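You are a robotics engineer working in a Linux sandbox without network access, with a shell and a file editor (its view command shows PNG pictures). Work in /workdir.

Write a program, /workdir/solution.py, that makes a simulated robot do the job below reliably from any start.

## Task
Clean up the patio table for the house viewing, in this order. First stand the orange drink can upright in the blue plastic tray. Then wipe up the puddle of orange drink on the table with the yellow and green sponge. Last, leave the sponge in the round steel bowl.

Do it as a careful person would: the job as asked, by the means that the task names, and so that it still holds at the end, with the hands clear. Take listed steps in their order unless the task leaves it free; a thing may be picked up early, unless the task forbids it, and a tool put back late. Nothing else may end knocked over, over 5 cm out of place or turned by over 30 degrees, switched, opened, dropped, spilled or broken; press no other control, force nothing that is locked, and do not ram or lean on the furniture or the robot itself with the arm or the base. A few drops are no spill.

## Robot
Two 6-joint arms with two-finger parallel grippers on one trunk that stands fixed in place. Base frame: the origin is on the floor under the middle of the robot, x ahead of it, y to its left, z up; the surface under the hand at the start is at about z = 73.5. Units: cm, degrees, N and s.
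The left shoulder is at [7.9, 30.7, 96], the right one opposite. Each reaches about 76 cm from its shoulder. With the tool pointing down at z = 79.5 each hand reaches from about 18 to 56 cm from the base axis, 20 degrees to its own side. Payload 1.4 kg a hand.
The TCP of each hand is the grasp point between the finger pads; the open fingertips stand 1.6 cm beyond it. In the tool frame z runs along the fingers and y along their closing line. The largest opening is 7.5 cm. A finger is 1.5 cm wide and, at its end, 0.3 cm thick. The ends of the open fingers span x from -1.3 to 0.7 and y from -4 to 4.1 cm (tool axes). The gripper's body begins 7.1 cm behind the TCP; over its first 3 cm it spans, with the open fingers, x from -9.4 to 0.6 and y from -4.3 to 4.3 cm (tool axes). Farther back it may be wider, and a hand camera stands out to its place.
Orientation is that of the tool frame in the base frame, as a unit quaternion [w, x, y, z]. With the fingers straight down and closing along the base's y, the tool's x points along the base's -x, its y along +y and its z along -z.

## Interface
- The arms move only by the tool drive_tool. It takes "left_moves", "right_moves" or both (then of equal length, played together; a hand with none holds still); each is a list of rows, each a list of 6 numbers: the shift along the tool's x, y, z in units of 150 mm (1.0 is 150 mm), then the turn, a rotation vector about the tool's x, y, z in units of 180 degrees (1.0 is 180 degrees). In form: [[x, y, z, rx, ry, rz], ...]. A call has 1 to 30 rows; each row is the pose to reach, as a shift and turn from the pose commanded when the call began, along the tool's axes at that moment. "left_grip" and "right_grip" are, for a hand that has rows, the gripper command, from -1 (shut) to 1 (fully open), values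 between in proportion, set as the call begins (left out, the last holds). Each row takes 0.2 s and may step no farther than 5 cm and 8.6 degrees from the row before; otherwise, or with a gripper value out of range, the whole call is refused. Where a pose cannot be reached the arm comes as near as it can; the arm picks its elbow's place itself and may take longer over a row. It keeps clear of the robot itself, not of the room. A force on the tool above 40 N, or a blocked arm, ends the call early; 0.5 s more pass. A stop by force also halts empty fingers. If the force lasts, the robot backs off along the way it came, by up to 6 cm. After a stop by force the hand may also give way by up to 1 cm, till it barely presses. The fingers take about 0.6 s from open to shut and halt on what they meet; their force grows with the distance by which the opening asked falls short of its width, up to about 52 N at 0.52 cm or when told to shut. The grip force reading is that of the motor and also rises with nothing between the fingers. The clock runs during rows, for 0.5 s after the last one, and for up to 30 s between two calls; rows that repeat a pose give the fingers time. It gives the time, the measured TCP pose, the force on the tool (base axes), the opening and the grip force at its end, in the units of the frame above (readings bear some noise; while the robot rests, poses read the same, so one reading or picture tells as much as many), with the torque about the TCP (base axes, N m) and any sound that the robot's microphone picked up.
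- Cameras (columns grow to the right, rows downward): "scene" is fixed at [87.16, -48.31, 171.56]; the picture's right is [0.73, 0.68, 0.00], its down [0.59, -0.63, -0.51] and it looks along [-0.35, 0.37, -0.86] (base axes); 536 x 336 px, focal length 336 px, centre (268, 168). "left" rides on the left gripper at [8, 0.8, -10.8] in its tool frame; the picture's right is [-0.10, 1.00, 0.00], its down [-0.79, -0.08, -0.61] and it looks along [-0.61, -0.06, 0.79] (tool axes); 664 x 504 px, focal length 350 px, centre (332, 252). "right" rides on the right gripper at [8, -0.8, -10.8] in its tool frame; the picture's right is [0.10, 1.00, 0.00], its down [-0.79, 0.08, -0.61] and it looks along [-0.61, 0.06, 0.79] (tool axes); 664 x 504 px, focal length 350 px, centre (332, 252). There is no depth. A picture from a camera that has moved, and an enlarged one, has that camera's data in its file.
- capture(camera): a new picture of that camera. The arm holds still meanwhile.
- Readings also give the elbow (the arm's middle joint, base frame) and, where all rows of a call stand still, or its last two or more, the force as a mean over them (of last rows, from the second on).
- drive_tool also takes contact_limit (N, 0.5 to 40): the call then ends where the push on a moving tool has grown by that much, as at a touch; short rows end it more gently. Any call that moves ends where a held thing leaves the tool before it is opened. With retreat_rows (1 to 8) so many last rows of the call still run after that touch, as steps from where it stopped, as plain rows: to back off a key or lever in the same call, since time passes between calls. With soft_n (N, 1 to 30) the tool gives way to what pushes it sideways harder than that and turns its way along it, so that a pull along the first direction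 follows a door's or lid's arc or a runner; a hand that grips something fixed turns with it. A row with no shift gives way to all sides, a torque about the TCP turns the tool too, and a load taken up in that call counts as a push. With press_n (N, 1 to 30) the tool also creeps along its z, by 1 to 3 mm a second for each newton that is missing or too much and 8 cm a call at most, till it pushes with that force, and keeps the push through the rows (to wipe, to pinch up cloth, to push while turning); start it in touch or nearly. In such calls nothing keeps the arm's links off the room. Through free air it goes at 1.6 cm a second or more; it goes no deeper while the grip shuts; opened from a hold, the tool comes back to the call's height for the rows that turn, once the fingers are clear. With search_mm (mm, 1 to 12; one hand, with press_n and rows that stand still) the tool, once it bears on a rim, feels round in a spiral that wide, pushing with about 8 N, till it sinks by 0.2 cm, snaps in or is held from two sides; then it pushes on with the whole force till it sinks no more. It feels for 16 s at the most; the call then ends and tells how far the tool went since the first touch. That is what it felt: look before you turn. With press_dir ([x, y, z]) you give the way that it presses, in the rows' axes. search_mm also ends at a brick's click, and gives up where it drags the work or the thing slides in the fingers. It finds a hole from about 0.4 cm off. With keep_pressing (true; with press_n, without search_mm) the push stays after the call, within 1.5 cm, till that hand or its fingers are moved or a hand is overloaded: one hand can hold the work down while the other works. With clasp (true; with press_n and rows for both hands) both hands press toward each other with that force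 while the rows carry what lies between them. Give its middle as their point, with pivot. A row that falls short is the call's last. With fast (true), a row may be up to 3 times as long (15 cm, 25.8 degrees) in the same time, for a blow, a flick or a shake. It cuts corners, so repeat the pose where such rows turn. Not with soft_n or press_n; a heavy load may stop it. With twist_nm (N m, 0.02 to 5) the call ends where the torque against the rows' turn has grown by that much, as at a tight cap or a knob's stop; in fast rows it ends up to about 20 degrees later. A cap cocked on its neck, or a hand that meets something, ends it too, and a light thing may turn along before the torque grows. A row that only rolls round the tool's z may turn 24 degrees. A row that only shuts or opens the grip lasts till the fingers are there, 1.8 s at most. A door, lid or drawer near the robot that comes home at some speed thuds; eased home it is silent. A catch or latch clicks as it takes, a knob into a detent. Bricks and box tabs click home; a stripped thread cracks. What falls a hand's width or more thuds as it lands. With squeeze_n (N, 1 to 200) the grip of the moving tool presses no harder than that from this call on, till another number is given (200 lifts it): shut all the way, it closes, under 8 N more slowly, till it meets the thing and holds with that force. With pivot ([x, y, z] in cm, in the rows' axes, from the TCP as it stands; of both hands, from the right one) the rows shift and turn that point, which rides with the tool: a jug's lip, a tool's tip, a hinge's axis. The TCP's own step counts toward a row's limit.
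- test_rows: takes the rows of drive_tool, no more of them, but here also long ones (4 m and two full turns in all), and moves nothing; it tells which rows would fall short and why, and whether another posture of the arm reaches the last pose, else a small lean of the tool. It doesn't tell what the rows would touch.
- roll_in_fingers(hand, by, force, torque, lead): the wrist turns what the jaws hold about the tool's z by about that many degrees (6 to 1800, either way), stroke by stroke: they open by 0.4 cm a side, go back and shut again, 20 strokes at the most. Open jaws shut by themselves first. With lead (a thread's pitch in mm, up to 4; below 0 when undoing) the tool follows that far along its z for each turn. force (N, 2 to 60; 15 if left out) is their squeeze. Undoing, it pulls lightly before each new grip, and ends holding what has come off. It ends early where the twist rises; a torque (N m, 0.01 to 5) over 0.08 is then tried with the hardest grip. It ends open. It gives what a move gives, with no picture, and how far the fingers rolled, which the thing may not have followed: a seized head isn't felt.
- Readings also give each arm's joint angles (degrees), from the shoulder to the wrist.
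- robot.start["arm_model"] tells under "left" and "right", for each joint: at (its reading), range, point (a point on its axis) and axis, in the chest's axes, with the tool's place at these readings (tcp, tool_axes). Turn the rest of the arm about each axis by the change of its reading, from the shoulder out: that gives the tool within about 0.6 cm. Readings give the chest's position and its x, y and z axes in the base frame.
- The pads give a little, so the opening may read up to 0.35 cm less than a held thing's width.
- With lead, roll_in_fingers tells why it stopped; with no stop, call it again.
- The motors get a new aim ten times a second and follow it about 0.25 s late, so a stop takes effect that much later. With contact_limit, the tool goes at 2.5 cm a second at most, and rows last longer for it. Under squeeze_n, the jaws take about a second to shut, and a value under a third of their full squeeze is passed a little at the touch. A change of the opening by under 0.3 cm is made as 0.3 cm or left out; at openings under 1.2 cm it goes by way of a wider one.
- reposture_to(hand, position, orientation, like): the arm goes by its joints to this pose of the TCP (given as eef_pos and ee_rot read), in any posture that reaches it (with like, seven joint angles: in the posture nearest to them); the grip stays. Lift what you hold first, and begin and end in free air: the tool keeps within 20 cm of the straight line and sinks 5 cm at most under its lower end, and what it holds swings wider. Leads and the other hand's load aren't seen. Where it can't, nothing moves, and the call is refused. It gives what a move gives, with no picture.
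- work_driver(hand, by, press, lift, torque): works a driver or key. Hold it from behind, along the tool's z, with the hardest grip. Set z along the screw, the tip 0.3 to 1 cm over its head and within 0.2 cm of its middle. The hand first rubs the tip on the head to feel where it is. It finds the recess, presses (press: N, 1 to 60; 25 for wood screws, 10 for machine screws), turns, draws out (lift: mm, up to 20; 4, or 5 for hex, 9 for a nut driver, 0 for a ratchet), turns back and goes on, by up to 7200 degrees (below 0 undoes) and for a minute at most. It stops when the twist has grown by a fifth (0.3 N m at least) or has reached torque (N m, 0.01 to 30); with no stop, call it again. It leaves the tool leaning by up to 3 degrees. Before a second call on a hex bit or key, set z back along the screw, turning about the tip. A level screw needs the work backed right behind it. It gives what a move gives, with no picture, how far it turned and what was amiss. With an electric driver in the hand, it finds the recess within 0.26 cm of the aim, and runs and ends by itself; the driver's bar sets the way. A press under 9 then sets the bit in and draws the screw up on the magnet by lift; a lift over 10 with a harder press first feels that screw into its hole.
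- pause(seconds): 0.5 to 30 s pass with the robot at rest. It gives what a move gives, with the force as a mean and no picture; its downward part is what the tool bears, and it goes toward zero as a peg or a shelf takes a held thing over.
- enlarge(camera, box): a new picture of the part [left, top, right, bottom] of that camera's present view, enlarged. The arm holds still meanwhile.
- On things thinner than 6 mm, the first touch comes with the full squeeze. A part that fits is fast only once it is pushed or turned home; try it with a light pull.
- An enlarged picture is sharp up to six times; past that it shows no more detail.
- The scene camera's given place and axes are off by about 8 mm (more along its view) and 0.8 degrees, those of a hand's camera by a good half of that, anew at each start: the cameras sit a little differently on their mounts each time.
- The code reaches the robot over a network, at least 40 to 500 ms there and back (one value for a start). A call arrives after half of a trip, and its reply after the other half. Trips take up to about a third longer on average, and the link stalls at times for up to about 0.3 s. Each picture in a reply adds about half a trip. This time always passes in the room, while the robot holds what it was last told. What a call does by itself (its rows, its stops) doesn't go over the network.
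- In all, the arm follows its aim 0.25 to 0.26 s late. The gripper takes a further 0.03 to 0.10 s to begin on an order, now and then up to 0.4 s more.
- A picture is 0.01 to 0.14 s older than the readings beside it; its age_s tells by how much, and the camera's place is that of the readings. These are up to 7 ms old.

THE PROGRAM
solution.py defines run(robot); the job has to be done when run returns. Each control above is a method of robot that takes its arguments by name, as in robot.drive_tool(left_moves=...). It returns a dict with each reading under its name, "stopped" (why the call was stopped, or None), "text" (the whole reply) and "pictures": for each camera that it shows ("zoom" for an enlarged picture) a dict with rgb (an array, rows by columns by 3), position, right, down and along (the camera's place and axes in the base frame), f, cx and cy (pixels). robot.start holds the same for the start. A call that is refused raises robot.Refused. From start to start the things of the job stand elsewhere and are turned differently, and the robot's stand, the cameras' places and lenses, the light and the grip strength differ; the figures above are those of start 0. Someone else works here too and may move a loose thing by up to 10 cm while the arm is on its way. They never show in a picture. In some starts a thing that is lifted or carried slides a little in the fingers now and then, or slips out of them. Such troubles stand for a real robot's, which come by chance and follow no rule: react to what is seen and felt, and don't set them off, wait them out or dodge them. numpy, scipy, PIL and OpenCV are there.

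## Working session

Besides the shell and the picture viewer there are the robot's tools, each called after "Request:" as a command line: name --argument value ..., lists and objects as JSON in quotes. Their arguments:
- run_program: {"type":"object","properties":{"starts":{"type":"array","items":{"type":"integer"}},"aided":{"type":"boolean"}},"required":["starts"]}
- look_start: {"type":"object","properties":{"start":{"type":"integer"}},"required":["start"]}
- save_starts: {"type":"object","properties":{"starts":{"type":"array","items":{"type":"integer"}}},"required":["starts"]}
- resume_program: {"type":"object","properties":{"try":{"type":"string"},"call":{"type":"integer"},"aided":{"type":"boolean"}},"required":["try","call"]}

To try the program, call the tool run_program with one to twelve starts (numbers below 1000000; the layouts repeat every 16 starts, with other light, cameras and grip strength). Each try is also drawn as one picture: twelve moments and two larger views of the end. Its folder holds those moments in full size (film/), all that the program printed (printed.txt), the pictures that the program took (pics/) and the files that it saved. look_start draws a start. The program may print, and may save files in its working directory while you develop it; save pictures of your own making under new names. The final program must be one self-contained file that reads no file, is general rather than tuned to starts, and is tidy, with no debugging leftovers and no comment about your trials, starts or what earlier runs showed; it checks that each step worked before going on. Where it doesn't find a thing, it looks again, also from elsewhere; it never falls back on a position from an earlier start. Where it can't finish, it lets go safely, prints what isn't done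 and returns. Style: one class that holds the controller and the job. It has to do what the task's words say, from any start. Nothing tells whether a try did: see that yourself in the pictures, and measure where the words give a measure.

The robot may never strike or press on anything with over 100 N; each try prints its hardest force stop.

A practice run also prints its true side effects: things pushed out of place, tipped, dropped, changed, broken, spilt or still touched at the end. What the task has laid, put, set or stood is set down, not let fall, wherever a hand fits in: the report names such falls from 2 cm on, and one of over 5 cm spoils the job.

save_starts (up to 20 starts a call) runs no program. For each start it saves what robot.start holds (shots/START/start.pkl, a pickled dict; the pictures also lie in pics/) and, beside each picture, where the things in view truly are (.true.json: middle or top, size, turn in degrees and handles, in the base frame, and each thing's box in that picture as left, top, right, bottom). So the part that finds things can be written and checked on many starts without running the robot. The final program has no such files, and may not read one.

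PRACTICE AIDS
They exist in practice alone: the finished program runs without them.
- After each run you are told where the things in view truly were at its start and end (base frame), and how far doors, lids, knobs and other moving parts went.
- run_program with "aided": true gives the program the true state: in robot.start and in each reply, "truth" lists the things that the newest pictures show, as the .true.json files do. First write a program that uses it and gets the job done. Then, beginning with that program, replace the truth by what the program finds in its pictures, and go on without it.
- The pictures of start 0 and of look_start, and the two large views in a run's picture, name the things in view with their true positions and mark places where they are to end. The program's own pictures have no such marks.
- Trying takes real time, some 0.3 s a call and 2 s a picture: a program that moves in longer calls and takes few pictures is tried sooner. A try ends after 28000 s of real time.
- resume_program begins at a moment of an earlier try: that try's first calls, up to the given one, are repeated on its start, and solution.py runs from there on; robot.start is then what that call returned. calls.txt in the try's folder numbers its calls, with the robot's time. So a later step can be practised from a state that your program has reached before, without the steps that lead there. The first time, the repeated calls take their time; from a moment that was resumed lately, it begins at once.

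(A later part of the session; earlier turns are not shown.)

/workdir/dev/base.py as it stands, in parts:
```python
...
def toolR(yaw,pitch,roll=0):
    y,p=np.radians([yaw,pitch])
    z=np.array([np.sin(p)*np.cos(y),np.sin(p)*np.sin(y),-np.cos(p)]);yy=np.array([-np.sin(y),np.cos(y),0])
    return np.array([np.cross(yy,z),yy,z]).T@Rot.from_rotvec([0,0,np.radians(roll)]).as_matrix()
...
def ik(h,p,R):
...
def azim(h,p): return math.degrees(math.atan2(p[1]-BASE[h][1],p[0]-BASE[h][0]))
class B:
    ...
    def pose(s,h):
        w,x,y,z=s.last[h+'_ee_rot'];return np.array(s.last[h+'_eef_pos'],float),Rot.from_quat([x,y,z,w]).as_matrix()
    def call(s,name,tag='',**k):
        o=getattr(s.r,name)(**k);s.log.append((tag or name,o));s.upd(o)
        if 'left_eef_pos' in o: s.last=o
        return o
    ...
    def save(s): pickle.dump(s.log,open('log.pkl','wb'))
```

```bash
cd /workdir
cat >> dev/base.py <<'E'
class T(B):
    def init(s,h,p,R):
        x,y,z,w=Rot.from_matrix(R).as_quat()
        s.call('reposture_to',hand=h,position=[float(a) for a in p],orientation=[w,x,y,z]);s.h=h;s.cmd=[np.array(p,float),R];s.aim=list(s.cmd)
    def to(s,p,R,step=3,hold=0,tag='',**k):
        h=s.h;p=np.array(p,float);p0,R0=s.cmd;d=R0.T@(p-p0);w=Rot.from_matrix(R0.T@R).as_rotvec()
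        n=max(1,math.ceil(max(np.linalg.norm(d)/step,np.degrees(np.linalg.norm(w))/6)))
        rows=[list(np.r_[d/15,w/np.pi]*(i+1)/n) for i in range(n)];rows+=[rows[-1]]*hold
        o=s.call('drive_tool',**{h+'_moves':rows},**k);s.cmd=[p,R];q=ik(h,p,R);pm,Rm=s.pose(h);qm=ik(h,pm,Rm)
        if q is None or qm is None: q=qm=np.zeros(7)
        print(tag,p,'D %.1f'%q[6],'q',q[1:4].round(0),'dq',(qm-q)[:6].round(1),'err',(pm-p).round(1),'F',o[h+'_ft_force'],'g',o[h+'_grip_width'],o[h+'_grasp_force'],*[l[:100] for l in o['text'].split('\n') if not l.startswith(('t:','left_','right_','chest','left joints','right joints'))])
    def settle(s,p,R,n=2,**k):
        s.to(p,R,**k)
        for i in range(n):
            pm,Rm=s.pose(s.h);s.to(s.cmd[0]+.8*(np.array(p)-pm),Rot.from_rotvec(.8*Rot.from_matrix(R@Rm.T).as_rotvec()).as_matrix()@s.cmd[1],tag='  fix')
E
cat dev/base.py > solution.py; cat >> solution.py <<'E'
def run(robot):
    import sys;sys.stdout=open('out.txt','w')
    b=T(robot);h='right'
    try:
        b.init(h,[30,-30,98],toolR(0,0));b.to([50,-30,92],toolR(0,45))
        p0,R0=b.cmd
        for az in (0,40):
          for pitch in (0,20,35,50,65,80):
            for z in (77,83,90,97):
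                R=toolR(az,pitch);w=Rot.from_matrix(R0.T@R).as_rotvec()/np.pi
                rs=np.arange(44,10,-1.5);e=np.array([np.cos(np.radians(az)),np.sin(np.radians(az)),0])
                rows=[list(np.r_[R0.T@(np.array([6,-30,z])+r*e-p0)/15,w]) for r in rs]
                t=robot.test_rows(right_moves=rows)['text']
                import re;m=re.search(r'\(row (\d+): ([^;]*)',t)
                if m:
                    r=rs[int(m.group(1))-1];c=np.array([6,-30,z])+r*e+R@[8,-.8,-10.8]
                    print(az,pitch,z,'r',r,'cam',c.round(0),m.group(2)[:32])
        b.to([66,-40,86],toolR(-9,75))
        for z in np.arange(84,78.9,-.5): b.to([66,-40,z],toolR(-9,75),tag='cam');pm,Rm=b.pose(h);print('   camz',(pm+Rm@[8,-.8,-10.8])[2].round(2))
        b.to([66,-40,92],toolR(-9,65))
        C=np.array(b.truth['drink can']['centre']);C[2]=82.0;a=azim(h,C);R=toolR(a,60);z=R[:,2]
        b.to(C-12*z+[0,0,5],R);b.settle(C-7*z,R);b.settle(C,R,step=1.5)
        b.to(*b.cmd,right_grip=-1,squeeze_n=35)
        b.to(C+[0,0,12],R)
        for r in (64,52,40):
            for zz in (95,91,95): b.to([6+r,-30,zz],toolR(0,60),tag='load')
        b.to([72,-30,95],toolR(0,70));b.to([72,-30,92],toolR(0,70));b.to([72,-30,95],toolR(0,70))
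    finally: b.save();sys.stdout.flush()
E
```

```text
(no output)
```

Request:
run_program --starts '[0]' --aided true

```text
start 0: the program ran to its end; ended at 52 s after 84 calls; force stops 0; side effects: cold can tipped; cold can on the floor; cold can was dropped, not set down; sponge was laid on the spill, not wiped over it; picture: runs/009_start0/film.png
truly, at the start (base frame, cm): drink can middle [62.2, 8.8, 79.3], turned 50.0 degrees; blue plastic tray middle [80.5, -25.0, 76.2], turned -132.0 degrees; sponge middle [47.9, -29.6, 75.1]; dog bowl middle [35.6, -10.4, 76.2], turned -129.0 degrees
truly, at the end (base frame, cm): drink can middle [9.1, 82.6, 3.3], turned 37.0 degrees; blue plastic tray middle [80.5, -25.0, 76.2], turned -132.0 degrees; sponge middle [47.9, -29.6, 75.1]; dog bowl middle [35.6, -10.4, 76.2], turned -129.0 degrees
```

```bash
cd /workdir; cat runs/009_start0/out.txt | cut -c1-170
```

```text
 [ 50. -30.  92.] D 32.4 q [ 11. 116.   8.] dq [-0.2 -0.5 -0.6  0.6 -0.1 -0.2] err [ 0.1 -0.2  0.6] F [0.5, -0.2, 3.4] g 7.5 0.1
0 0 77 r 14.0 cam [ 12. -31.  88.] the arm would meet the robot's b
0 0 83 r 15.5 cam [ 14. -31.  94.] the arm would meet the robot's b
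0 0 90 r 14.0 cam [ 12. -31. 101.] the arm would meet the robot's b
0 0 97 r 44.0 cam [ 42. -31. 108.] joint 4 at its end (1 is at the 
0 20 77 r 23.0 cam [ 18. -31.  84.] the arm would meet the robot's b
0 20 83 r 17.0 cam [ 12. -31.  90.] the arm would meet the robot's b
0 20 90 r 18.5 cam [ 13. -31.  97.] the arm would meet the robot's b
0 20 97 r 11.0 cam [  6. -31. 104.] the arm would meet the robot's b
0 35 77 r 24.5 cam [ 18. -31.  81.] the arm would meet the robot's b
0 35 83 r 18.5 cam [ 12. -31.  87.] the arm would meet the robot's b
0 35 90 r 21.5 cam [ 15. -31.  94.] the arm would meet the robot's b
0 35 97 r 17.0 cam [ 10. -31. 101.] the arm would meet the robot's b
0 50 77 r 24.5 cam [ 17. -31.  78.] joint 3 at its end (1 is at the 
0 50 83 r 26.0 cam [ 19. -31.  84.] the arm would meet the robot's b
0 50 90 r 20.0 cam [ 13. -31.  91.] the arm would meet the robot's b
0 50 97 r 21.5 cam [ 14. -31.  98.] the arm would meet the robot's b
0 65 77 r 33.5 cam [ 26. -31.  74.] joint 4 at its end (1 is at the 
0 65 83 r 29.0 cam [ 22. -31.  80.] joint 3 at its end (1 is at the 
0 65 90 r 24.5 cam [ 17. -31.  87.] the arm would meet the robot's b
0 65 97 r 21.5 cam [ 14. -31.  94.] the arm would meet the robot's b
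0 80 77 r 44.0 cam [ 38. -31.  71.] joint 4 at its end (1 is at the 
0 80 83 r 42.5 cam [ 36. -31.  77.] joint 4 at its end (1 is at the 
0 80 90 r 32.0 cam [ 26. -31.  84.] joint 3 at its end (1 is at the 
0 80 97 r 21.5 cam [ 15. -31.  91.] joint 2 at its end (1 is at the 
40 0 77 r 18.5 cam [ 15. -24.  88.] the arm would meet the robot's b
40 0 83 r 17.0 cam [ 13. -25.  94.] the arm would meet the robot's b
40 0 90 r 14.0 cam [ 11. -27. 101.] the arm would meet the robot's b
40 0 97 r 44.0 cam [ 34.  -7. 108.] joint 4 at its end (1 is at the 
40 20 77 r 26.0 cam [ 18. -21.  84.] the arm would meet the robot's b
40 20 83 r 18.5 cam [ 12. -26.  90.] the arm would meet the robot's b
40 20 90 r 18.5 cam [ 12. -26.  97.] the arm would meet the robot's b
40 20 97 r 11.0 cam [  6. -31. 104.] the arm would meet the robot's b
40 35 77 r 27.5 cam [ 18. -21.  81.] the arm would meet the robot's b
40 35 83 r 20.0 cam [ 12. -26.  87.] the arm would meet the robot's b
40 35 90 r 21.5 cam [ 13. -25.  94.] the arm would meet the robot's b
40 35 97 r 18.5 cam [ 11. -27. 101.] the arm would meet the robot's b
40 50 77 r 29.0 cam [ 18. -21.  78.] the arm would meet the robot's b
40 50 83 r 29.0 cam [ 18. -21.  84.] the arm would meet the robot's b
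40 50 90 r 20.0 cam [ 12. -26.  91.] the arm would meet the robot's b
40 50 97 r 21.5 cam [ 13. -25.  98.] the arm would meet the robot's b
40 65 77 r 33.5 cam [ 22. -18.  74.] joint 4 at its end (1 is at the 
40 65 83 r 29.0 cam [ 19. -20.  80.] joint 3 at its end (1 is at the 
40 65 90 r 26.0 cam [ 16. -22.  87.] the arm would meet the robot's b
40 65 97 r 21.5 cam [ 13. -25.  94.] the arm would meet the robot's b
40 80 77 r 44.0 cam [ 31. -10.  71.] joint 4 at its end (1 is at the 
40 80 83 r 42.5 cam [ 30. -11.  77.] joint 4 at its end (1 is at the 
40 80 90 r 32.0 cam [ 22. -18.  84.] joint 3 at its end (1 is at the 
40 80 97 r 21.5 cam [ 14. -25.  91.] joint 2 at its end (1 is at the 
 [ 66. -40.  86.] D 36.8 q [ 46. 103. -44.] dq [ 0.2 -0.5  0.5  0.6 -0.  -0.3] err [-0.2  0.2 -0. ] F [-6.3, 1.6, 2.5] g 7.5 0.0
cam [ 66. -40.  84.] D 36.8 q [ 49. 103. -47.] dq [ 0.3 -0.5  0.4  0.6 -0.2 -0.3] err [-0.2  0.2 -0. ] F [-3.1, 1.2, 4.1] g 7.5 0.2
   camz 79.15
cam [ 66.  -40.   83.5] D 36.8 q [ 50. 103. -48.] dq [ 0.2 -0.6  0.1  1.1 -0.2 -0.3] err [-0.1  0.1  0.2] F [0.3, 0.8, 2.0] g 7.5 0.1
   camz 78.85
cam [ 66. -40.  83.] D 36.8 q [ 51. 103. -48.] dq [ 0.1 -0.8  0.2  0.9 -0.2 -0.2] err [-0.1  0.1  0.3] F [-0.7, 1.2, 3.5] g 7.5 0.0
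   camz 78.49
cam [ 66.  -40.   82.5] D 36.9 q [ 52. 103. -49.] dq [ 0.1 -0.5  0.3  0.7 -0.2 -0.2] err [-0.2  0.1  0. ] F [-2.5, 1.4, 2.7] g 7.5 0.1
   camz 77.72
cam [ 66. -40.  82.] D 36.9 q [ 52. 102. -50.] dq [ 0.1 -0.7  0.4  0.7 -0.1 -0.2] err [-0.1  0.1  0.3] F [-6.0, 2.1, 3.5] g 7.5 0.1
   camz 77.4
cam [ 66.  -40.   81.5] D 37.0 q [ 53. 102. -51.] dq [ 0.1 -0.6  0.3  0.6 -0.1 -0.2] err [-0.1  0.1  0.2] F [-2.4, -0.4, 3.1] g 7.5 0.1
   camz 76.84
cam [ 66. -40.  81.] D 37.0 q [ 54. 102. -51.] dq [ 0.1 -0.8  0.5  0.6 -0.1 -0.2] err [-0.1  0.1  0.3] F [-4.4, 1.5, 4.2] g 7.5 0.0
   camz 76.43
cam [ 66.  -40.   80.5] D 37.1 q [ 55. 102. -52.] dq [ 0.1 -0.8  0.5  0.7 -0.2 -0.2] err [-0.2  0.1  0.2] F [-7.4, 1.8, 5.2] g 7.5 0.1
   camz 75.88
cam [ 66. -40.  80.] D 37.2 q [ 56. 102. -53.] dq [ 0.1 -0.7  0.4  0.9 -0.3 -0.2] err [-0.2  0.   0.1] F [-3.7, 0.8, 2.1] g 7.5 0.1
   camz 75.33
cam [ 66.  -40.   79.5] D 37.2 q [ 57. 101. -53.] dq [ 0.1 -1.3  0.5  0.9 -0.2 -0.2] err [-0.1  0.1  0.6] F [-5.8, 0.5, 4.9] g 7.5 0.1
   camz 75.24
cam [ 66. -40.  79.] D 37.3 q [ 58. 101. -54.] dq [ 0.1 -1.9  0.5  1.2 -0.1 -0.2] err [0.1 0.  1.2] F [-6.8, 1.6, 6.5] g 7.5 0.0
   camz 75.19
 [ 66. -40.  92.] D 40.2 q [ 38.  91. -14.] dq [ 0.   0.9  1.  -1.1  0.1 -0. ] err [-0.2  0.1 -1.3] F [4.8, 0.3, -2.8] g 7.5 0.0
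 [53.65  2.9  93.  ] D 39.4 q [32. 94. -6.] dq [-0.1 -1.   1.  -0.3  0.  -0.1] err [-0.2 -0.2  0.4] F [-6.6, -5.6, 0.0] g 7.5 0.1
 [57.21  5.36 85.5 ] D 42.0 q [ 48.  85. -13.] dq [-0.  -1.2  1.1  0.4  0.  -0. ] err [-0.4 -0.3  0.3] F [-7.2, -5.4, 1.3] g 7.5 0.1
  fix [57.49  5.56 85.25] D 42.2 q [ 49.  84. -13.] dq [-0.1 -1.   1.1  0.2 -0.  -0. ] err [-0.3 -0.3  0.2] F [-8.4, -4.9, 1.5] g 7.5 0.1
  fix [57.49  5.65 85.3 ] D 42.2 q [ 49.  84. -13.] dq [-0.  -0.8  0.6  0.3 -0.1 -0. ] err [-0.2 -0.2  0.3] F [-4.3, -4.3, -0.2] g 7.5 0.1
 [62.2  8.8 82. ] D 47.7 q [66. 59. -5.] dq [-0.  -1.   0.9 -0.7 -0.1  0. ] err [ 0.1 -0.   0.7] F [-11.1, -6.8, 1.7] g 7.5 0.1
  fix [62.15  8.83 81.45] D 47.9 q [67. 58. -4.] dq [-0.  -1.1  1.1 -0.8  0.   0.1] err [ 0.  -0.   0.7] F [-8.7, -5.8, 0.8] g 7.5 0.1
  fix [62.18  8.84 81.37] D 47.9 q [67. 58. -4.] dq [-0.  -0.9  0.6 -0.3 -0.   0.2] err [0.1 0.  0.8] F [-6.4, -4.4, 1.1] g 7.5 0.0
 [62.18  8.84 81.37] D 47.9 q [67. 58. -4.] dq [-0.  -0.9  0.4 -0.2  0.1  0.2] err [0.1 0.1 0.8] F [-2.5, -1.1, 1.3] g 6.63 31.6
 [62.2  8.8 94. ] D 49.6 q [58. 46. 16.] dq [-0.   2.9  0.5  2.4  0.2 -0.2] err [-0.9 -0.6 -4.4] F [1.4, -0.2, -4.3] g 6.66 0.0
load [ 70. -30.  95.] D 45.9 q [44. 68.  7.] dq [ 34.3  14.6 -21.9   9.7   0.5  -0.1] err [-8.1 38.3 -2.9] F [-2.2, 0.0, 0.3] g 4.08 0.0 stopped in row 1 (right hand): th
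load [ 70. -30.  91.] D 44.7 q [47. 74. -0.] dq [ 34.5  13.3 -19.8   9.    0.1  -0.1] err [-8.3 38.3 -2.9] F [6.7, 4.6, 0.8] g 0.12 0.0 heard: thud, thud
load [ 70. -30.  95.] D 45.9 q [44. 68.  7.] dq [ 34.4  15.8 -21.5   9.6   0.2  -0.1] err [-8.3 38.2 -4.5] F [-9.1, -6.7, -1.9] g 0.0 40.2
load [ 58. -30.  95.] D 34.7 q [ 18. 109.  -8.] dq [ 34.5  12.2 -12.2   4.    0.   -0. ] err [-5.9 31.7 -3.6] F [7.3, 5.0, -0.1] g 0.0 40.5
load [ 58. -30.  91.] D 33.2 q [ 23. 114. -16.] dq [ 34.4   9.9 -12.1   4.7   0.2  -0.1] err [-5.9 31.6 -2.1] F [0.2, 1.0, 1.8] g 0.0 40.2
load [ 58. -30.  95.] D 34.7 q [ 18. 109.  -8.] dq [ 34.4  11.9 -10.6   3.2   0.2  -0.1] err [-6.2 31.4 -4.2] F [-0.6, 0.4, -2.9] g 0.0 40.6
load [ 46. -30.  95.] D 24.4 q [ -7. 137. -11.] dq [34.5 12.4 -9.   0.3 -0.1  0. ] err [-3.8 24.9 -2.5] F [5.2, 4.0, -0.1] g 0.0 40.2
load [ 46. -30.  91.] D 22.2 q [ -1. 143. -22.] dq [34.5 11.  -9.3  1.2  0.   0.1] err [-3.9 24.8 -1.9] F [-0.6, -0.2, 2.8] g 0.0 40.3
load [ 46. -30.  95.] D 24.4 q [ -7. 137. -11.] dq [34.6 12.4 -7.9 -0.6 -0.   0.1] err [-4.1 24.8 -2.9] F [-2.9, -1.5, -2.0] g 0.0 39.3
 [ 72. -30.  95.] D 44.4 q [ 45.  75. -10.] dq [ 34.4  13.  -19.1   9.1   0.1  -0.1] err [-8.6 39.4 -3.2] F [-11.8, -8.7, -0.7] g 0.0 40.0
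 [ 72. -30.  92.] D 43.7 q [ 48.  78. -16.] dq [ 34.4  12.5 -19.9  10.2   0.1  -0. ] err [-8.5 39.4 -2.6] F [7.1, 4.5, 1.2] g 0.0 40.1
 [ 72. -30.  95.] D 44.4 q [ 45.  75. -10.] dq [ 34.5  15.  -19.6   9.9  -0.   -0.1] err [-8.8 39.3 -5.5] F [-5.3, -2.3, -1.9] g 0.0 39.6
```

```bash
cd /workdir; ls; ls dev runs runs/009_start0 runs/009_start0/film; echo ------; cat solution.py
```

```text
dev
pics
runs
shots
solution.py
start0
dev:
base.py
col.py
err0.py
fing.py
fing2.py
fing3.py
kin0.py
meanfinger.npy
mont.py
rect.py
v1.py

runs:
002_start0
003_start0
005_start0
006_start0
007_start1
007_start10
007_start13
007_start2
007_start22
007_start4
007_start7
008_start13
009_start0

runs/009_start0:
calls.txt
film
film.png
log.pkl
out.txt
pics
printed.txt
solution.py

runs/009_start0/film:
00_0s.png
01_5s.png
02_10s.png
03_15s.png
04_20s.png
05_27s.png
06_27s.png
07_33s.png
08_39s.png
09_46s.png
10_51s.png
11_52s.png
------
import numpy as np, pickle, math
from scipy.spatial.transform import Rotation as Rot
np.set_printoptions(precision=2, suppress=True, linewidth=200)
def toolR(yaw,pitch,roll=0):
    y,p=np.radians([yaw,pitch])
    z=np.array([np.sin(p)*np.cos(y),np.sin(p)*np.sin(y),-np.cos(p)]);yy=np.array([-np.sin(y),np.cos(y),0])
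    return np.array([np.cross(yy,z),yy,z]).T@Rot.from_rotvec([0,0,np.radians(roll)]).as_matrix()
BASE={'left':np.array([6,30,96.]),'right':np.array([6,-30,96.])}
def ik(h,p,R):
    x,z=R[:,0],R[:,2]
    W=p-4.4*x-16.63*z-BASE[h]
    az=math.atan2(W[1],W[0]);e=np.array([math.cos(az),math.sin(az),0]);n=np.array([-e[1],e[0],0])
    q6=math.degrees(math.asin(np.clip(z@n,-1,1)));th=math.atan2(z@e,-z[2])
    r=W@e-7.4*math.sin(th)-2;hh=W[2]+7.4*math.cos(th);D=math.hypot(r,hh)
    a,b=26.4,math.hypot(24.5,6)
    if D>=a+b or D<5:return None
    bend=math.degrees(math.acos((D*D-a*a-b*b)/(2*a*b)))
    q2=90-math.degrees(math.atan2(hh,r)+math.acos((a*a+D*D-b*b)/(2*a*D)))
    q4=bend+math.degrees(math.atan2(6,24.5));q5=180-math.degrees(th)-q2-q4
    x0=-math.cos(th)*e-np.array([0,0,math.sin(th)])
    q7=math.degrees(math.atan2(np.cross(x0,x)@z,x0@x))
    return np.array([math.degrees(az),q2,q4,q5,q6,q7,D])
def ok(h,p,R):
    q=ik(h,p,R)
    return q is not None and abs(q[3])<87 and abs(q[4])<85 and abs(q[5])<115 and q[6]<51.4
def azim(h,p): return math.degrees(math.atan2(p[1]-BASE[h][1],p[0]-BASE[h][0]))
class B:
    def __init__(s,robot):
        s.r=robot;s.last=robot.start;s.log=[('start',robot.start)];s.truth={}
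        s.upd(robot.start)
    def upd(s,o):
        for t in o.get('truth',[]): s.truth[t['name']]=t
    def pose(s,h):
        w,x,y,z=s.last[h+'_ee_rot'];return np.array(s.last[h+'_eef_pos'],float),Rot.from_quat([x,y,z,w]).as_matrix()
    def call(s,name,tag='',**k):
        o=getattr(s.r,name)(**k);s.log.append((tag or name,o));s.upd(o)
        if 'left_eef_pos' in o: s.last=o
        return o
    def cap(s,c,tag=''):
        return s.call('capture',tag,camera=c)
    def show(s,h,tag,p=None,R=None):
        o=s.last;pm,Rm=s.pose(h)
        ex=[l for l in o['text'].split('\n') if not l.startswith(('t:','left_','right_','chest','left joints','right joints'))]
        print(tag,h[0],'t',o['t'],'at',pm,*(('err',pm-p,'rot',np.degrees(Rot.from_matrix(Rm@R.T).as_rotvec()).round(1)) if p is not None else ()),'F',o[h+'_ft_force'],'g',o[h+'_grip_width'],o[h+'_grasp_force'],o['stopped'] or '',*ex)
    def go(s,h,p,R,step=3.5,hold=0,tag='',**k):
        p=np.array(p,float)
        if not ok(h,p,R): print('UNREACHABLE',tag,ik(h,p,R))
        while True:
            p0,R0=s.pose(h);d=R0.T@(p-p0);w=Rot.from_matrix(R0.T@R).as_rotvec()
            n=max(1,math.ceil(max(np.linalg.norm(d)/step,np.degrees(np.linalg.norm(w))/7)))
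            m=min(n,30-hold)
            rows=[list(np.r_[d/15,w/np.pi]*(i+1)/n) for i in range(m)];rows+=[rows[-1]]*hold
            o=s.call('drive_tool',tag,**{h+'_moves':rows},**k)
            if m==n or o['stopped']:break
        s.show(h,tag,p,R)
        return o
    def rel(s,h,ds,tag='',**k):
        p0,R0=s.pose(h)
        o=s.call('drive_tool',tag,**{h+'_moves':[list(np.r_[R0.T@np.array(d,float)/15,0,0,0]) for d in ds]},**k);s.show(h,tag);return o
    def grip(s,h,g,n=1,**k):
        return s.rel(h,[[0,0,0]]*n,'grip',**{h+'_grip':g},**k)
    def save(s): pickle.dump(s.log,open('log.pkl','wb'))
class T(B):
    def init(s,h,p,R):
        x,y,z,w=Rot.from_matrix(R).as_quat()
        s.call('reposture_to',hand=h,position=[float(a) for a in p],orientation=[w,x,y,z]);s.h=h;s.cmd=[np.array(p,float),R];s.aim=list(s.cmd)
    def to(s,p,R,step=3,hold=0,tag='',**k):
        h=s.h;p=np.array(p,float);p0,R0=s.cmd;d=R0.T@(p-p0);w=Rot.from_matrix(R0.T@R).as_rotvec()
        n=max(1,math.ceil(max(np.linalg.norm(d)/step,np.degrees(np.linalg.norm(w))/6)))
        rows=[list(np.r_[d/15,w/np.pi]*(i+1)/n) for i in range(n)];rows+=[rows[-1]]*hold
        o=s.call('drive_tool',**{h+'_moves':rows},**k);s.cmd=[p,R];q=ik(h,p,R);pm,Rm=s.pose(h);qm=ik(h,pm,Rm)
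        if q is None or qm is None: q=qm=np.zeros(7)
        print(tag,p,'D %.1f'%q[6],'q',q[1:4].round(0),'dq',(qm-q)[:6].round(1),'err',(pm-p).round(1),'F',o[h+'_ft_force'],'g',o[h+'_grip_width'],o[h+'_grasp_force'],*[l[:100] for l in o['text'].split('\n') if not l.startswith(('t:','left_','right_','chest','left joints','right joints'))])
    def settle(s,p,R,n=2,**k):
        s.to(p,R,**k)
        for i in range(n):
            pm,Rm=s.pose(s.h);s.to(s.cmd[0]+.8*(np.array(p)-pm),Rot.from_rotvec(.8*Rot.from_matrix(R@Rm.T).as_rotvec()).as_matrix()@s.cmd[1],tag='  fix')
def run(robot):
    import sys;sys.stdout=open('out.txt','w')
    b=T(robot);h='right'
    try:
        b.init(h,[30,-30,98],toolR(0,0));b.to([50,-30,92],toolR(0,45))
        p0,R0=b.cmd
        for az in (0,40):
          for pitch in (0,20,35,50,65,80):
            for z in (77,83,90,97):
                R=toolR(az,pitch);w=Rot.from_matrix(R0.T@R).as_rotvec()/np.pi
                rs=np.arange(44,10,-1.5);e=np.array([np.cos(np.radians(az)),np.sin(np.radians(az)),0])
                rows=[list(np.r_[R0.T@(np.array([6,-30,z])+r*e-p0)/15,w]) for r in rs]
                t=robot.test_rows(right_moves=rows)['text']
                import re;m=re.search(r'\(row (\d+): ([^;]*)',t)
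                if m:
                    r=rs[int(m.group(1))-1];c=np.array([6,-30,z])+r*e+R@[8,-.8,-10.8]
                    print(az,pitch,z,'r',r,'cam',c.round(0),m.group(2)[:32])
        b.to([66,-40,86],toolR(-9,75))
        for z in np.arange(84,78.9,-.5): b.to([66,-40,z],toolR(-9,75),tag='cam');pm,Rm=b.pose(h);print('   camz',(pm+Rm@[8,-.8,-10.8])[2].round(2))
        b.to([66,-40,92],toolR(-9,65))
        C=np.array(b.truth['drink can']['centre']);C[2]=82.0;a=azim(h,C);R=toolR(a,60);z=R[:,2]
        b.to(C-12*z+[0,0,5],R);b.settle(C-7*z,R);b.settle(C,R,step=1.5)
        b.to(*b.cmd,right_grip=-1,squeeze_n=35)
        b.to(C+[0,0,12],R)
        for r in (64,52,40):
            for zz in (95,91,95): b.to([6+r,-30,zz],toolR(0,60),tag='load')
        b.to([72,-30,95],toolR(0,70));b.to([72,-30,92],toolR(0,70));b.to([72,-30,95],toolR(0,70))
    finally: b.save();sys.stdout.flush()
```

```bash
cd /workdir; cat dev/v1.py; echo -------; cat dev/kin0.py; cat dev/mont.py; nproc; free -g
```

```text
import math
from types import SimpleNamespace
import cv2
import numpy as np
from scipy.optimize import least_squares
from scipy.spatial.transform import Rotation

TABLE = 73.5

def turn(degrees):
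    return Rotation.from_rotvec(np.radians(degrees)).as_matrix()

def ring(radius, z, count=36):
    a = np.linspace(0, 2 * np.pi, count, endpoint=False)
    return np.c_[radius * np.cos(a), radius * np.sin(a), np.full(count, z)]

def slab(length, width, corner, z):
    a = np.radians([q + d for q in (0, 90, 180, 270) for d in (0.1, 22, 45, 68, 89.9)])
    c, s = np.cos(a), np.sin(a)
    return np.c_[np.sign(c) * (length / 2 - corner) + corner * c, np.sign(s) * (width / 2 - corner) + corner * s, np.full(len(a), z)]

SHAPES = {
    "can": np.vstack([ring(r, z) for r, z in ((2.9, 0.35), (3.3, 0.9), (3.3, 9.9), (2.75, 10.9))]),
    "tray": np.vstack([slab(22, 16, 2, 5.5), slab(22, 16, 2, 5.2), slab(18.8, 12.8, 1.5, 0.2)]),
    "sponge": np.vstack([slab(9, 6, 0.7, 3.2), slab(9, 6, 0.7, 2.35)]),
    "bowl": ring(7.8, 5.45, 48),
}

def placed(points, pose):
    c, s = math.cos(math.radians(pose[2])), math.sin(math.radians(pose[2]))
    return points @ np.array([[c, s, 0], [-s, c, 0], [0, 0, 1]]) + [pose[0], pose[1], TABLE]

FINGER = np.array([[0.7, 5.16, -2.73], [0.7, 4.7, -1.61], [0.7, 4.46, -0.97], [0.7, 4.32, -0.26], [0.7, 3.98, 1.72],
                   [0.59, 3.75, 1.85], [-0.54, 3.75, 1.66], [-1.12, 3.75, 1.26], [-2.35, 3.75, -0.45]])

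def project(view, points):
    local = (points - view.origin) @ view.axes.T
    return view.centre + view.f * local[..., :2] / np.maximum(local[..., 2:], 1.0)

def on_plane(view, pixels, z):
    pixels = np.atleast_2d(pixels)
    rays = np.c_[(pixels - view.centre) / view.f, np.ones(len(pixels))] @ view.axes
    return view.origin + rays * ((z - view.origin[2]) / np.minimum(rays[:, 2:], -1e-3))

def corrected(view, error):
    rot = turn(error[:3])
    return SimpleNamespace(**{**vars(view), "axes": view.axes @ rot.T, "origin": view.pivot + rot @ (view.origin - view.pivot) + error[3:]})

def sample(image, pixels):
    x = np.clip(pixels[..., 0].astype(int), 0, image.shape[1] - 1)
    y = np.clip(pixels[..., 1].astype(int), 0, image.shape[0] - 1)
    return image[y, x]

def hull_of(pixels):
    return pixels[cv2.convexHull(pixels.astype(np.float32), returnPoints=False)[:, 0]]

def outside(hull, pixels):
    edge = np.roll(hull, -1, 0) - hull
    normal = np.c_[edge[:, 1], -edge[:, 0]] / (np.hypot(*edge.T)[:, None] + 1e-9)
    return (pixels @ normal.T - (normal * hull).sum(1)).max(1)

def edge_field(rgb):
    grey = np.log(cv2.GaussianBlur(rgb.astype(np.float32), (0, 0), 1).mean(2) + 8)
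    field = np.dstack([cv2.Sobel(grey, -1, 1, 0), cv2.Sobel(grey, -1, 0, 1)]) / 8
    return field / (np.linalg.norm(field, axis=2, keepdims=True) + 0.03)

def mount_offset(camera, field):
    """camera: in tool axes"""
    points, normals = [], []
    for side in (-1, 1):
        line = FINGER * [1, side, 1]
        for a, b in zip(line, line[1:]):
            du, dv = np.diff(project(camera, np.array([a, b])), axis=0)[0]
            length = math.hypot(du, dv)
            count = int(length / 4) + 2
            points += [a + (b - a) * (i + 0.5) / count for i in range(count)]
            normals += [(-side * dv / length, side * du / length)] * count
    points, normals = np.array(points), np.array(normals)
    best = np.zeros(3)
    for across, along, counts in ((1.5, 2.0, (43, 17)), (0.1, 0.3, (9, 9))):
        lateral, depth = np.linspace(-across, across, counts[0]), np.linspace(-along, along, counts[1])
        shifts = best + np.stack(np.meshgrid(lateral, lateral, depth), -1).reshape(-1, 3) @ camera.axes
        score = (sample(field, project(camera, points - shifts[:, None])) * normals).sum(2).mean(1)
        best = shifts[score.argmax()]
    return best, score.max()

def make_view(pic, tcp=None, rot=None):
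    axes = np.array([pic["right"], pic["down"], pic["along"]], float)
    u, _, vt = np.linalg.svd(axes)
    rgb = np.asarray(pic["rgb"])
    hsv = cv2.cvtColor(cv2.GaussianBlur(rgb.astype(np.float32) / 255, (0, 0), 0.7), cv2.COLOR_RGB2HSV)
    origin = np.array(pic["position"], float)
    return SimpleNamespace(rgb=rgb, hsv=hsv, origin=origin, axes=u @ vt, f=pic["f"], centre=np.array([pic["cx"], pic["cy"]]),
                           pivot=origin if tcp is None else tcp, hidden=np.zeros(rgb.shape[:2], np.uint8))

def in_tool(view, tcp, rot):
    return SimpleNamespace(origin=rot.T @ (view.origin - tcp), axes=view.axes @ rot, f=view.f, centre=view.centre)

def hide_gripper(view, tcp, rot, width, margin=5):
    parts = [np.array([[0.7, y, z] for y in (-6.2, 6.2) for z in (-6.0, -9)] + [[-9, y, -6.0] for y in (-6.2, 6.2)])]
    for side in (-1, 1):
        shift = [0, (width - 7.5) / 2, 0]
        parts += [(part + shift) * [1, side, 1] for part in (FINGER[2:], np.vstack([FINGER[[0, 2, 8]], [[0.7, 6.2, -4.7], [0.7, 6.2, -6.6], [-7, 3.75, -6.6]]]))]
    for part in parts:
        hull = hull_of(project(view, tcp + part @ rot.T)).astype(np.int32)
        cv2.fillPoly(view.hidden, [hull], 1)
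        cv2.polylines(view.hidden, [hull], True, 1, 2 * margin)

COLOURS = {  # hue range, saturations to try, least value
    "can": (14, 38, (0.45, 0.56, 0.66), 0.12),
    "tray": (212, 250, (0.33, 0.48), 0.1),
    "sponge": (92, 170, (0.22, 0.3), 0.1),
}

def outlines(view, kind):
    low, high, saturations, dark = COLOURS[kind]
    hue, sat, val = view.hsv.transpose(2, 0, 1)
    blind = cv2.dilate(view.hidden, np.ones((3, 3)))
    blind[:3] = blind[-3:] = 1
    blind[:, :3] = blind[:, -3:] = 1
    for least in saturations:
        mask = ((hue > low) & (hue < high) & (sat > least) & (val > dark) & (view.hidden == 0)).astype(np.uint8)
        mask = cv2.morphologyEx(mask, cv2.MORPH_OPEN, np.ones((2, 2)), anchor=(0, 0))
        yield mask, blind
-------
import pickle, json, numpy as np
from scipy.spatial.transform import Rotation as Rot
np.set_printoptions(precision=2, suppress=True, linewidth=160)
def load(s): return pickle.load(open(f'/workdir/shots/{s}/start.pkl','rb'))
def fk(m,q,chest=np.array([0,0,96.])):
    R=np.eye(3);t=np.zeros(3);pts=[]
    for i in range(7):
        a=np.array(m['axis'][i]);p=np.array(m['point'][i])
        pts.append(R@p+t+chest)
        if np.linalg.norm(a)<.5: continue
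        Ri=Rot.from_rotvec(a/np.linalg.norm(a)*np.radians(q[i]-m['at'][i])).as_matrix()
        t=t+R@(p-Ri@p);R=R@Ri
    return R@np.array(m['tcp'])+t+chest,R@np.array(m['tool_axes']).T,np.array(pts)
if __name__=='__main__':
    for s in [0,7]:
      d=load(s)
      for h in ['left','right']:
        m=d['arm_model'][h]
        for q in ([0,0,0,90,90,90,0],[0,90,0,2,0,90,0],[0,0,0,90,90,100,0],[0,0,0,90,90,90,10],[10,0,0,90,90,90,0]):
            p,R,pts=fk(m,q)
            print(s,h,q,p,R.T.ravel())
            if q[1]==90 or q==[0,0,0,90,90,90,0]: print(pts.ravel())
    for s in range(16):
        d=load(s)
        for h in ['left','right']:
            w,x,y,z=d[h+'_ee_rot'];R=Rot.from_quat([x,y,z,w]).as_matrix();p=np.array(d[h+'_eef_pos'])
            c=d['pictures'][h]
            print(s,h,R.T@(c['position']-p),R.T@c['right'],R.T@c['along'], d[h+'_joint angles'])
import sys
from PIL import Image, ImageDraw
def mont(files,cols,w,out='/tmp/a.png'):
    ims=[Image.open(f).convert('RGB') if isinstance(f,str) else Image.fromarray(f) for f in files]
    h=max(int(w*i.height/i.width) for i in ims)
    W=Image.new('RGB',(w*cols,h*((len(ims)+cols-1)//cols)))
    for k,im in enumerate(ims):
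        im=im.resize((w,int(w*im.height/im.width)),Image.LANCZOS)
        if isinstance(files[k],str): ImageDraw.Draw(im).text((3,3),files[k].split('/')[-1],fill=(255,0,255))
        W.paste(im,((k%cols)*w,(k//cols)*h))
    W.save(out)
if __name__=='__main__': mont(sys.argv[3:],int(sys.argv[1]),int(sys.argv[2]))
2
               total        used        free      shared  buff/cache   available
Mem:               3           0           3           0           0           3
Swap:              0           0           0
```

```bash
cd /workdir; tail -22 runs/009_start0/out.txt | cut -c1-400; tail -25 runs/009_start0/calls.txt | cut -c1-250; cat runs/009_start0/printed.txt | tail
```

```text
 [ 66. -40.  92.] D 40.2 q [ 38.  91. -14.] dq [ 0.   0.9  1.  -1.1  0.1 -0. ] err [-0.2  0.1 -1.3] F [4.8, 0.3, -2.8] g 7.5 0.0
 [53.65  2.9  93.  ] D 39.4 q [32. 94. -6.] dq [-0.1 -1.   1.  -0.3  0.  -0.1] err [-0.2 -0.2  0.4] F [-6.6, -5.6, 0.0] g 7.5 0.1
 [57.21  5.36 85.5 ] D 42.0 q [ 48.  85. -13.] dq [-0.  -1.2  1.1  0.4  0.  -0. ] err [-0.4 -0.3  0.3] F [-7.2, -5.4, 1.3] g 7.5 0.1
  fix [57.49  5.56 85.25] D 42.2 q [ 49.  84. -13.] dq [-0.1 -1.   1.1  0.2 -0.  -0. ] err [-0.3 -0.3  0.2] F [-8.4, -4.9, 1.5] g 7.5 0.1
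  fix [57.49  5.65 85.3 ] D 42.2 q [ 49.  84. -13.] dq [-0.  -0.8  0.6  0.3 -0.1 -0. ] err [-0.2 -0.2  0.3] F [-4.3, -4.3, -0.2] g 7.5 0.1
 [62.2  8.8 82. ] D 47.7 q [66. 59. -5.] dq [-0.  -1.   0.9 -0.7 -0.1  0. ] err [ 0.1 -0.   0.7] F [-11.1, -6.8, 1.7] g 7.5 0.1
  fix [62.15  8.83 81.45] D 47.9 q [67. 58. -4.] dq [-0.  -1.1  1.1 -0.8  0.   0.1] err [ 0.  -0.   0.7] F [-8.7, -5.8, 0.8] g 7.5 0.1
  fix [62.18  8.84 81.37] D 47.9 q [67. 58. -4.] dq [-0.  -0.9  0.6 -0.3 -0.   0.2] err [0.1 0.  0.8] F [-6.4, -4.4, 1.1] g 7.5 0.0
 [62.18  8.84 81.37] D 47.9 q [67. 58. -4.] dq [-0.  -0.9  0.4 -0.2  0.1  0.2] err [0.1 0.1 0.8] F [-2.5, -1.1, 1.3] g 6.63 31.6
 [62.2  8.8 94. ] D 49.6 q [58. 46. 16.] dq [-0.   2.9  0.5  2.4  0.2 -0.2] err [-0.9 -0.6 -4.4] F [1.4, -0.2, -4.3] g 6.66 0.0
load [ 70. -30.  95.] D 45.9 q [44. 68.  7.] dq [ 34.3  14.6 -21.9   9.7   0.5  -0.1] err [-8.1 38.3 -2.9] F [-2.2, 0.0, 0.3] g 4.08 0.0 stopped in row 1 (right hand): the held thing left the tool; the commanded pose is now the measured 
load [ 70. -30.  91.] D 44.7 q [47. 74. -0.] dq [ 34.5  13.3 -19.8   9.    0.1  -0.1] err [-8.3 38.3 -2.9] F [6.7, 4.6, 0.8] g 0.12 0.0 heard: thud, thud
load [ 70. -30.  95.] D 45.9 q [44. 68.  7.] dq [ 34.4  15.8 -21.5   9.6   0.2  -0.1] err [-8.3 38.2 -4.5] F [-9.1, -6.7, -1.9] g 0.0 40.2
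load [ 58. -30.  95.] D 34.7 q [ 18. 109.  -8.] dq [ 34.5  12.2 -12.2   4.    0.   -0. ] err [-5.9 31.7 -3.6] F [7.3, 5.0, -0.1] g 0.0 40.5
load [ 58. -30.  91.] D 33.2 q [ 23. 114. -16.] dq [ 34.4   9.9 -12.1   4.7   0.2  -0.1] err [-5.9 31.6 -2.1] F [0.2, 1.0, 1.8] g 0.0 40.2
load [ 58. -30.  95.] D 34.7 q [ 18. 109.  -8.] dq [ 34.4  11.9 -10.6   3.2   0.2  -0.1] err [-6.2 31.4 -4.2] F [-0.6, 0.4, -2.9] g 0.0 40.6
load [ 46. -30.  95.] D 24.4 q [ -7. 137. -11.] dq [34.5 12.4 -9.   0.3 -0.1  0. ] err [-3.8 24.9 -2.5] F [5.2, 4.0, -0.1] g 0.0 40.2
load [ 46. -30.  91.] D 22.2 q [ -1. 143. -22.] dq [34.5 11.  -9.3  1.2  0.   0.1] err [-3.9 24.8 -1.9] F [-0.6, -0.2, 2.8] g 0.0 40.3
load [ 46. -30.  95.] D 24.4 q [ -7. 137. -11.] dq [34.6 12.4 -7.9 -0.6 -0.   0.1] err [-4.1 24.8 -2.9] F [-2.9, -1.5, -2.0] g 0.0 39.3
 [ 72. -30.  95.] D 44.4 q [ 45.  75. -10.] dq [ 34.4  13.  -19.1   9.1   0.1  -0.1] err [-8.6 39.4 -3.2] F [-11.8, -8.7, -0.7] g 0.0 40.0
 [ 72. -30.  92.] D 43.7 q [ 48.  78. -16.] dq [ 34.4  12.5 -19.9  10.2   0.1  -0. ] err [-8.5 39.4 -2.6] F [7.1, 4.5, 1.2] g 0.0 40.1
 [ 72. -30.  95.] D 44.4 q [ 45.  75. -10.] dq [ 34.5  15.  -19.6   9.9  -0.   -0.1] err [-8.8 39.3 -5.5] F [-5.3, -2.3, -1.9] g 0.0 39.6
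60 20.4 s drive_tool
61 21.3 s drive_tool
62 22.1 s drive_tool
63 23.8 s drive_tool
64 27.5 s drive_tool
65 28.7 s drive_tool
66 29.6 s drive_tool
67 30.4 s drive_tool
68 32.1 s drive_tool
69 32.9 s drive_tool
70 33.8 s drive_tool
71 35.3 s drive_tool
72 36.9 s drive_tool
73 37.8 s drive_tool
74 39.0 s drive_tool
75 40.1 s drive_tool
76 41.8 s drive_tool
77 42.8 s drive_tool
78 43.9 s drive_tool
79 45.5 s drive_tool
80 46.5 s drive_tool
81 47.6 s drive_tool
82 50.1 s drive_tool
83 51.1 s drive_tool
84 52.0 s drive_tool
```

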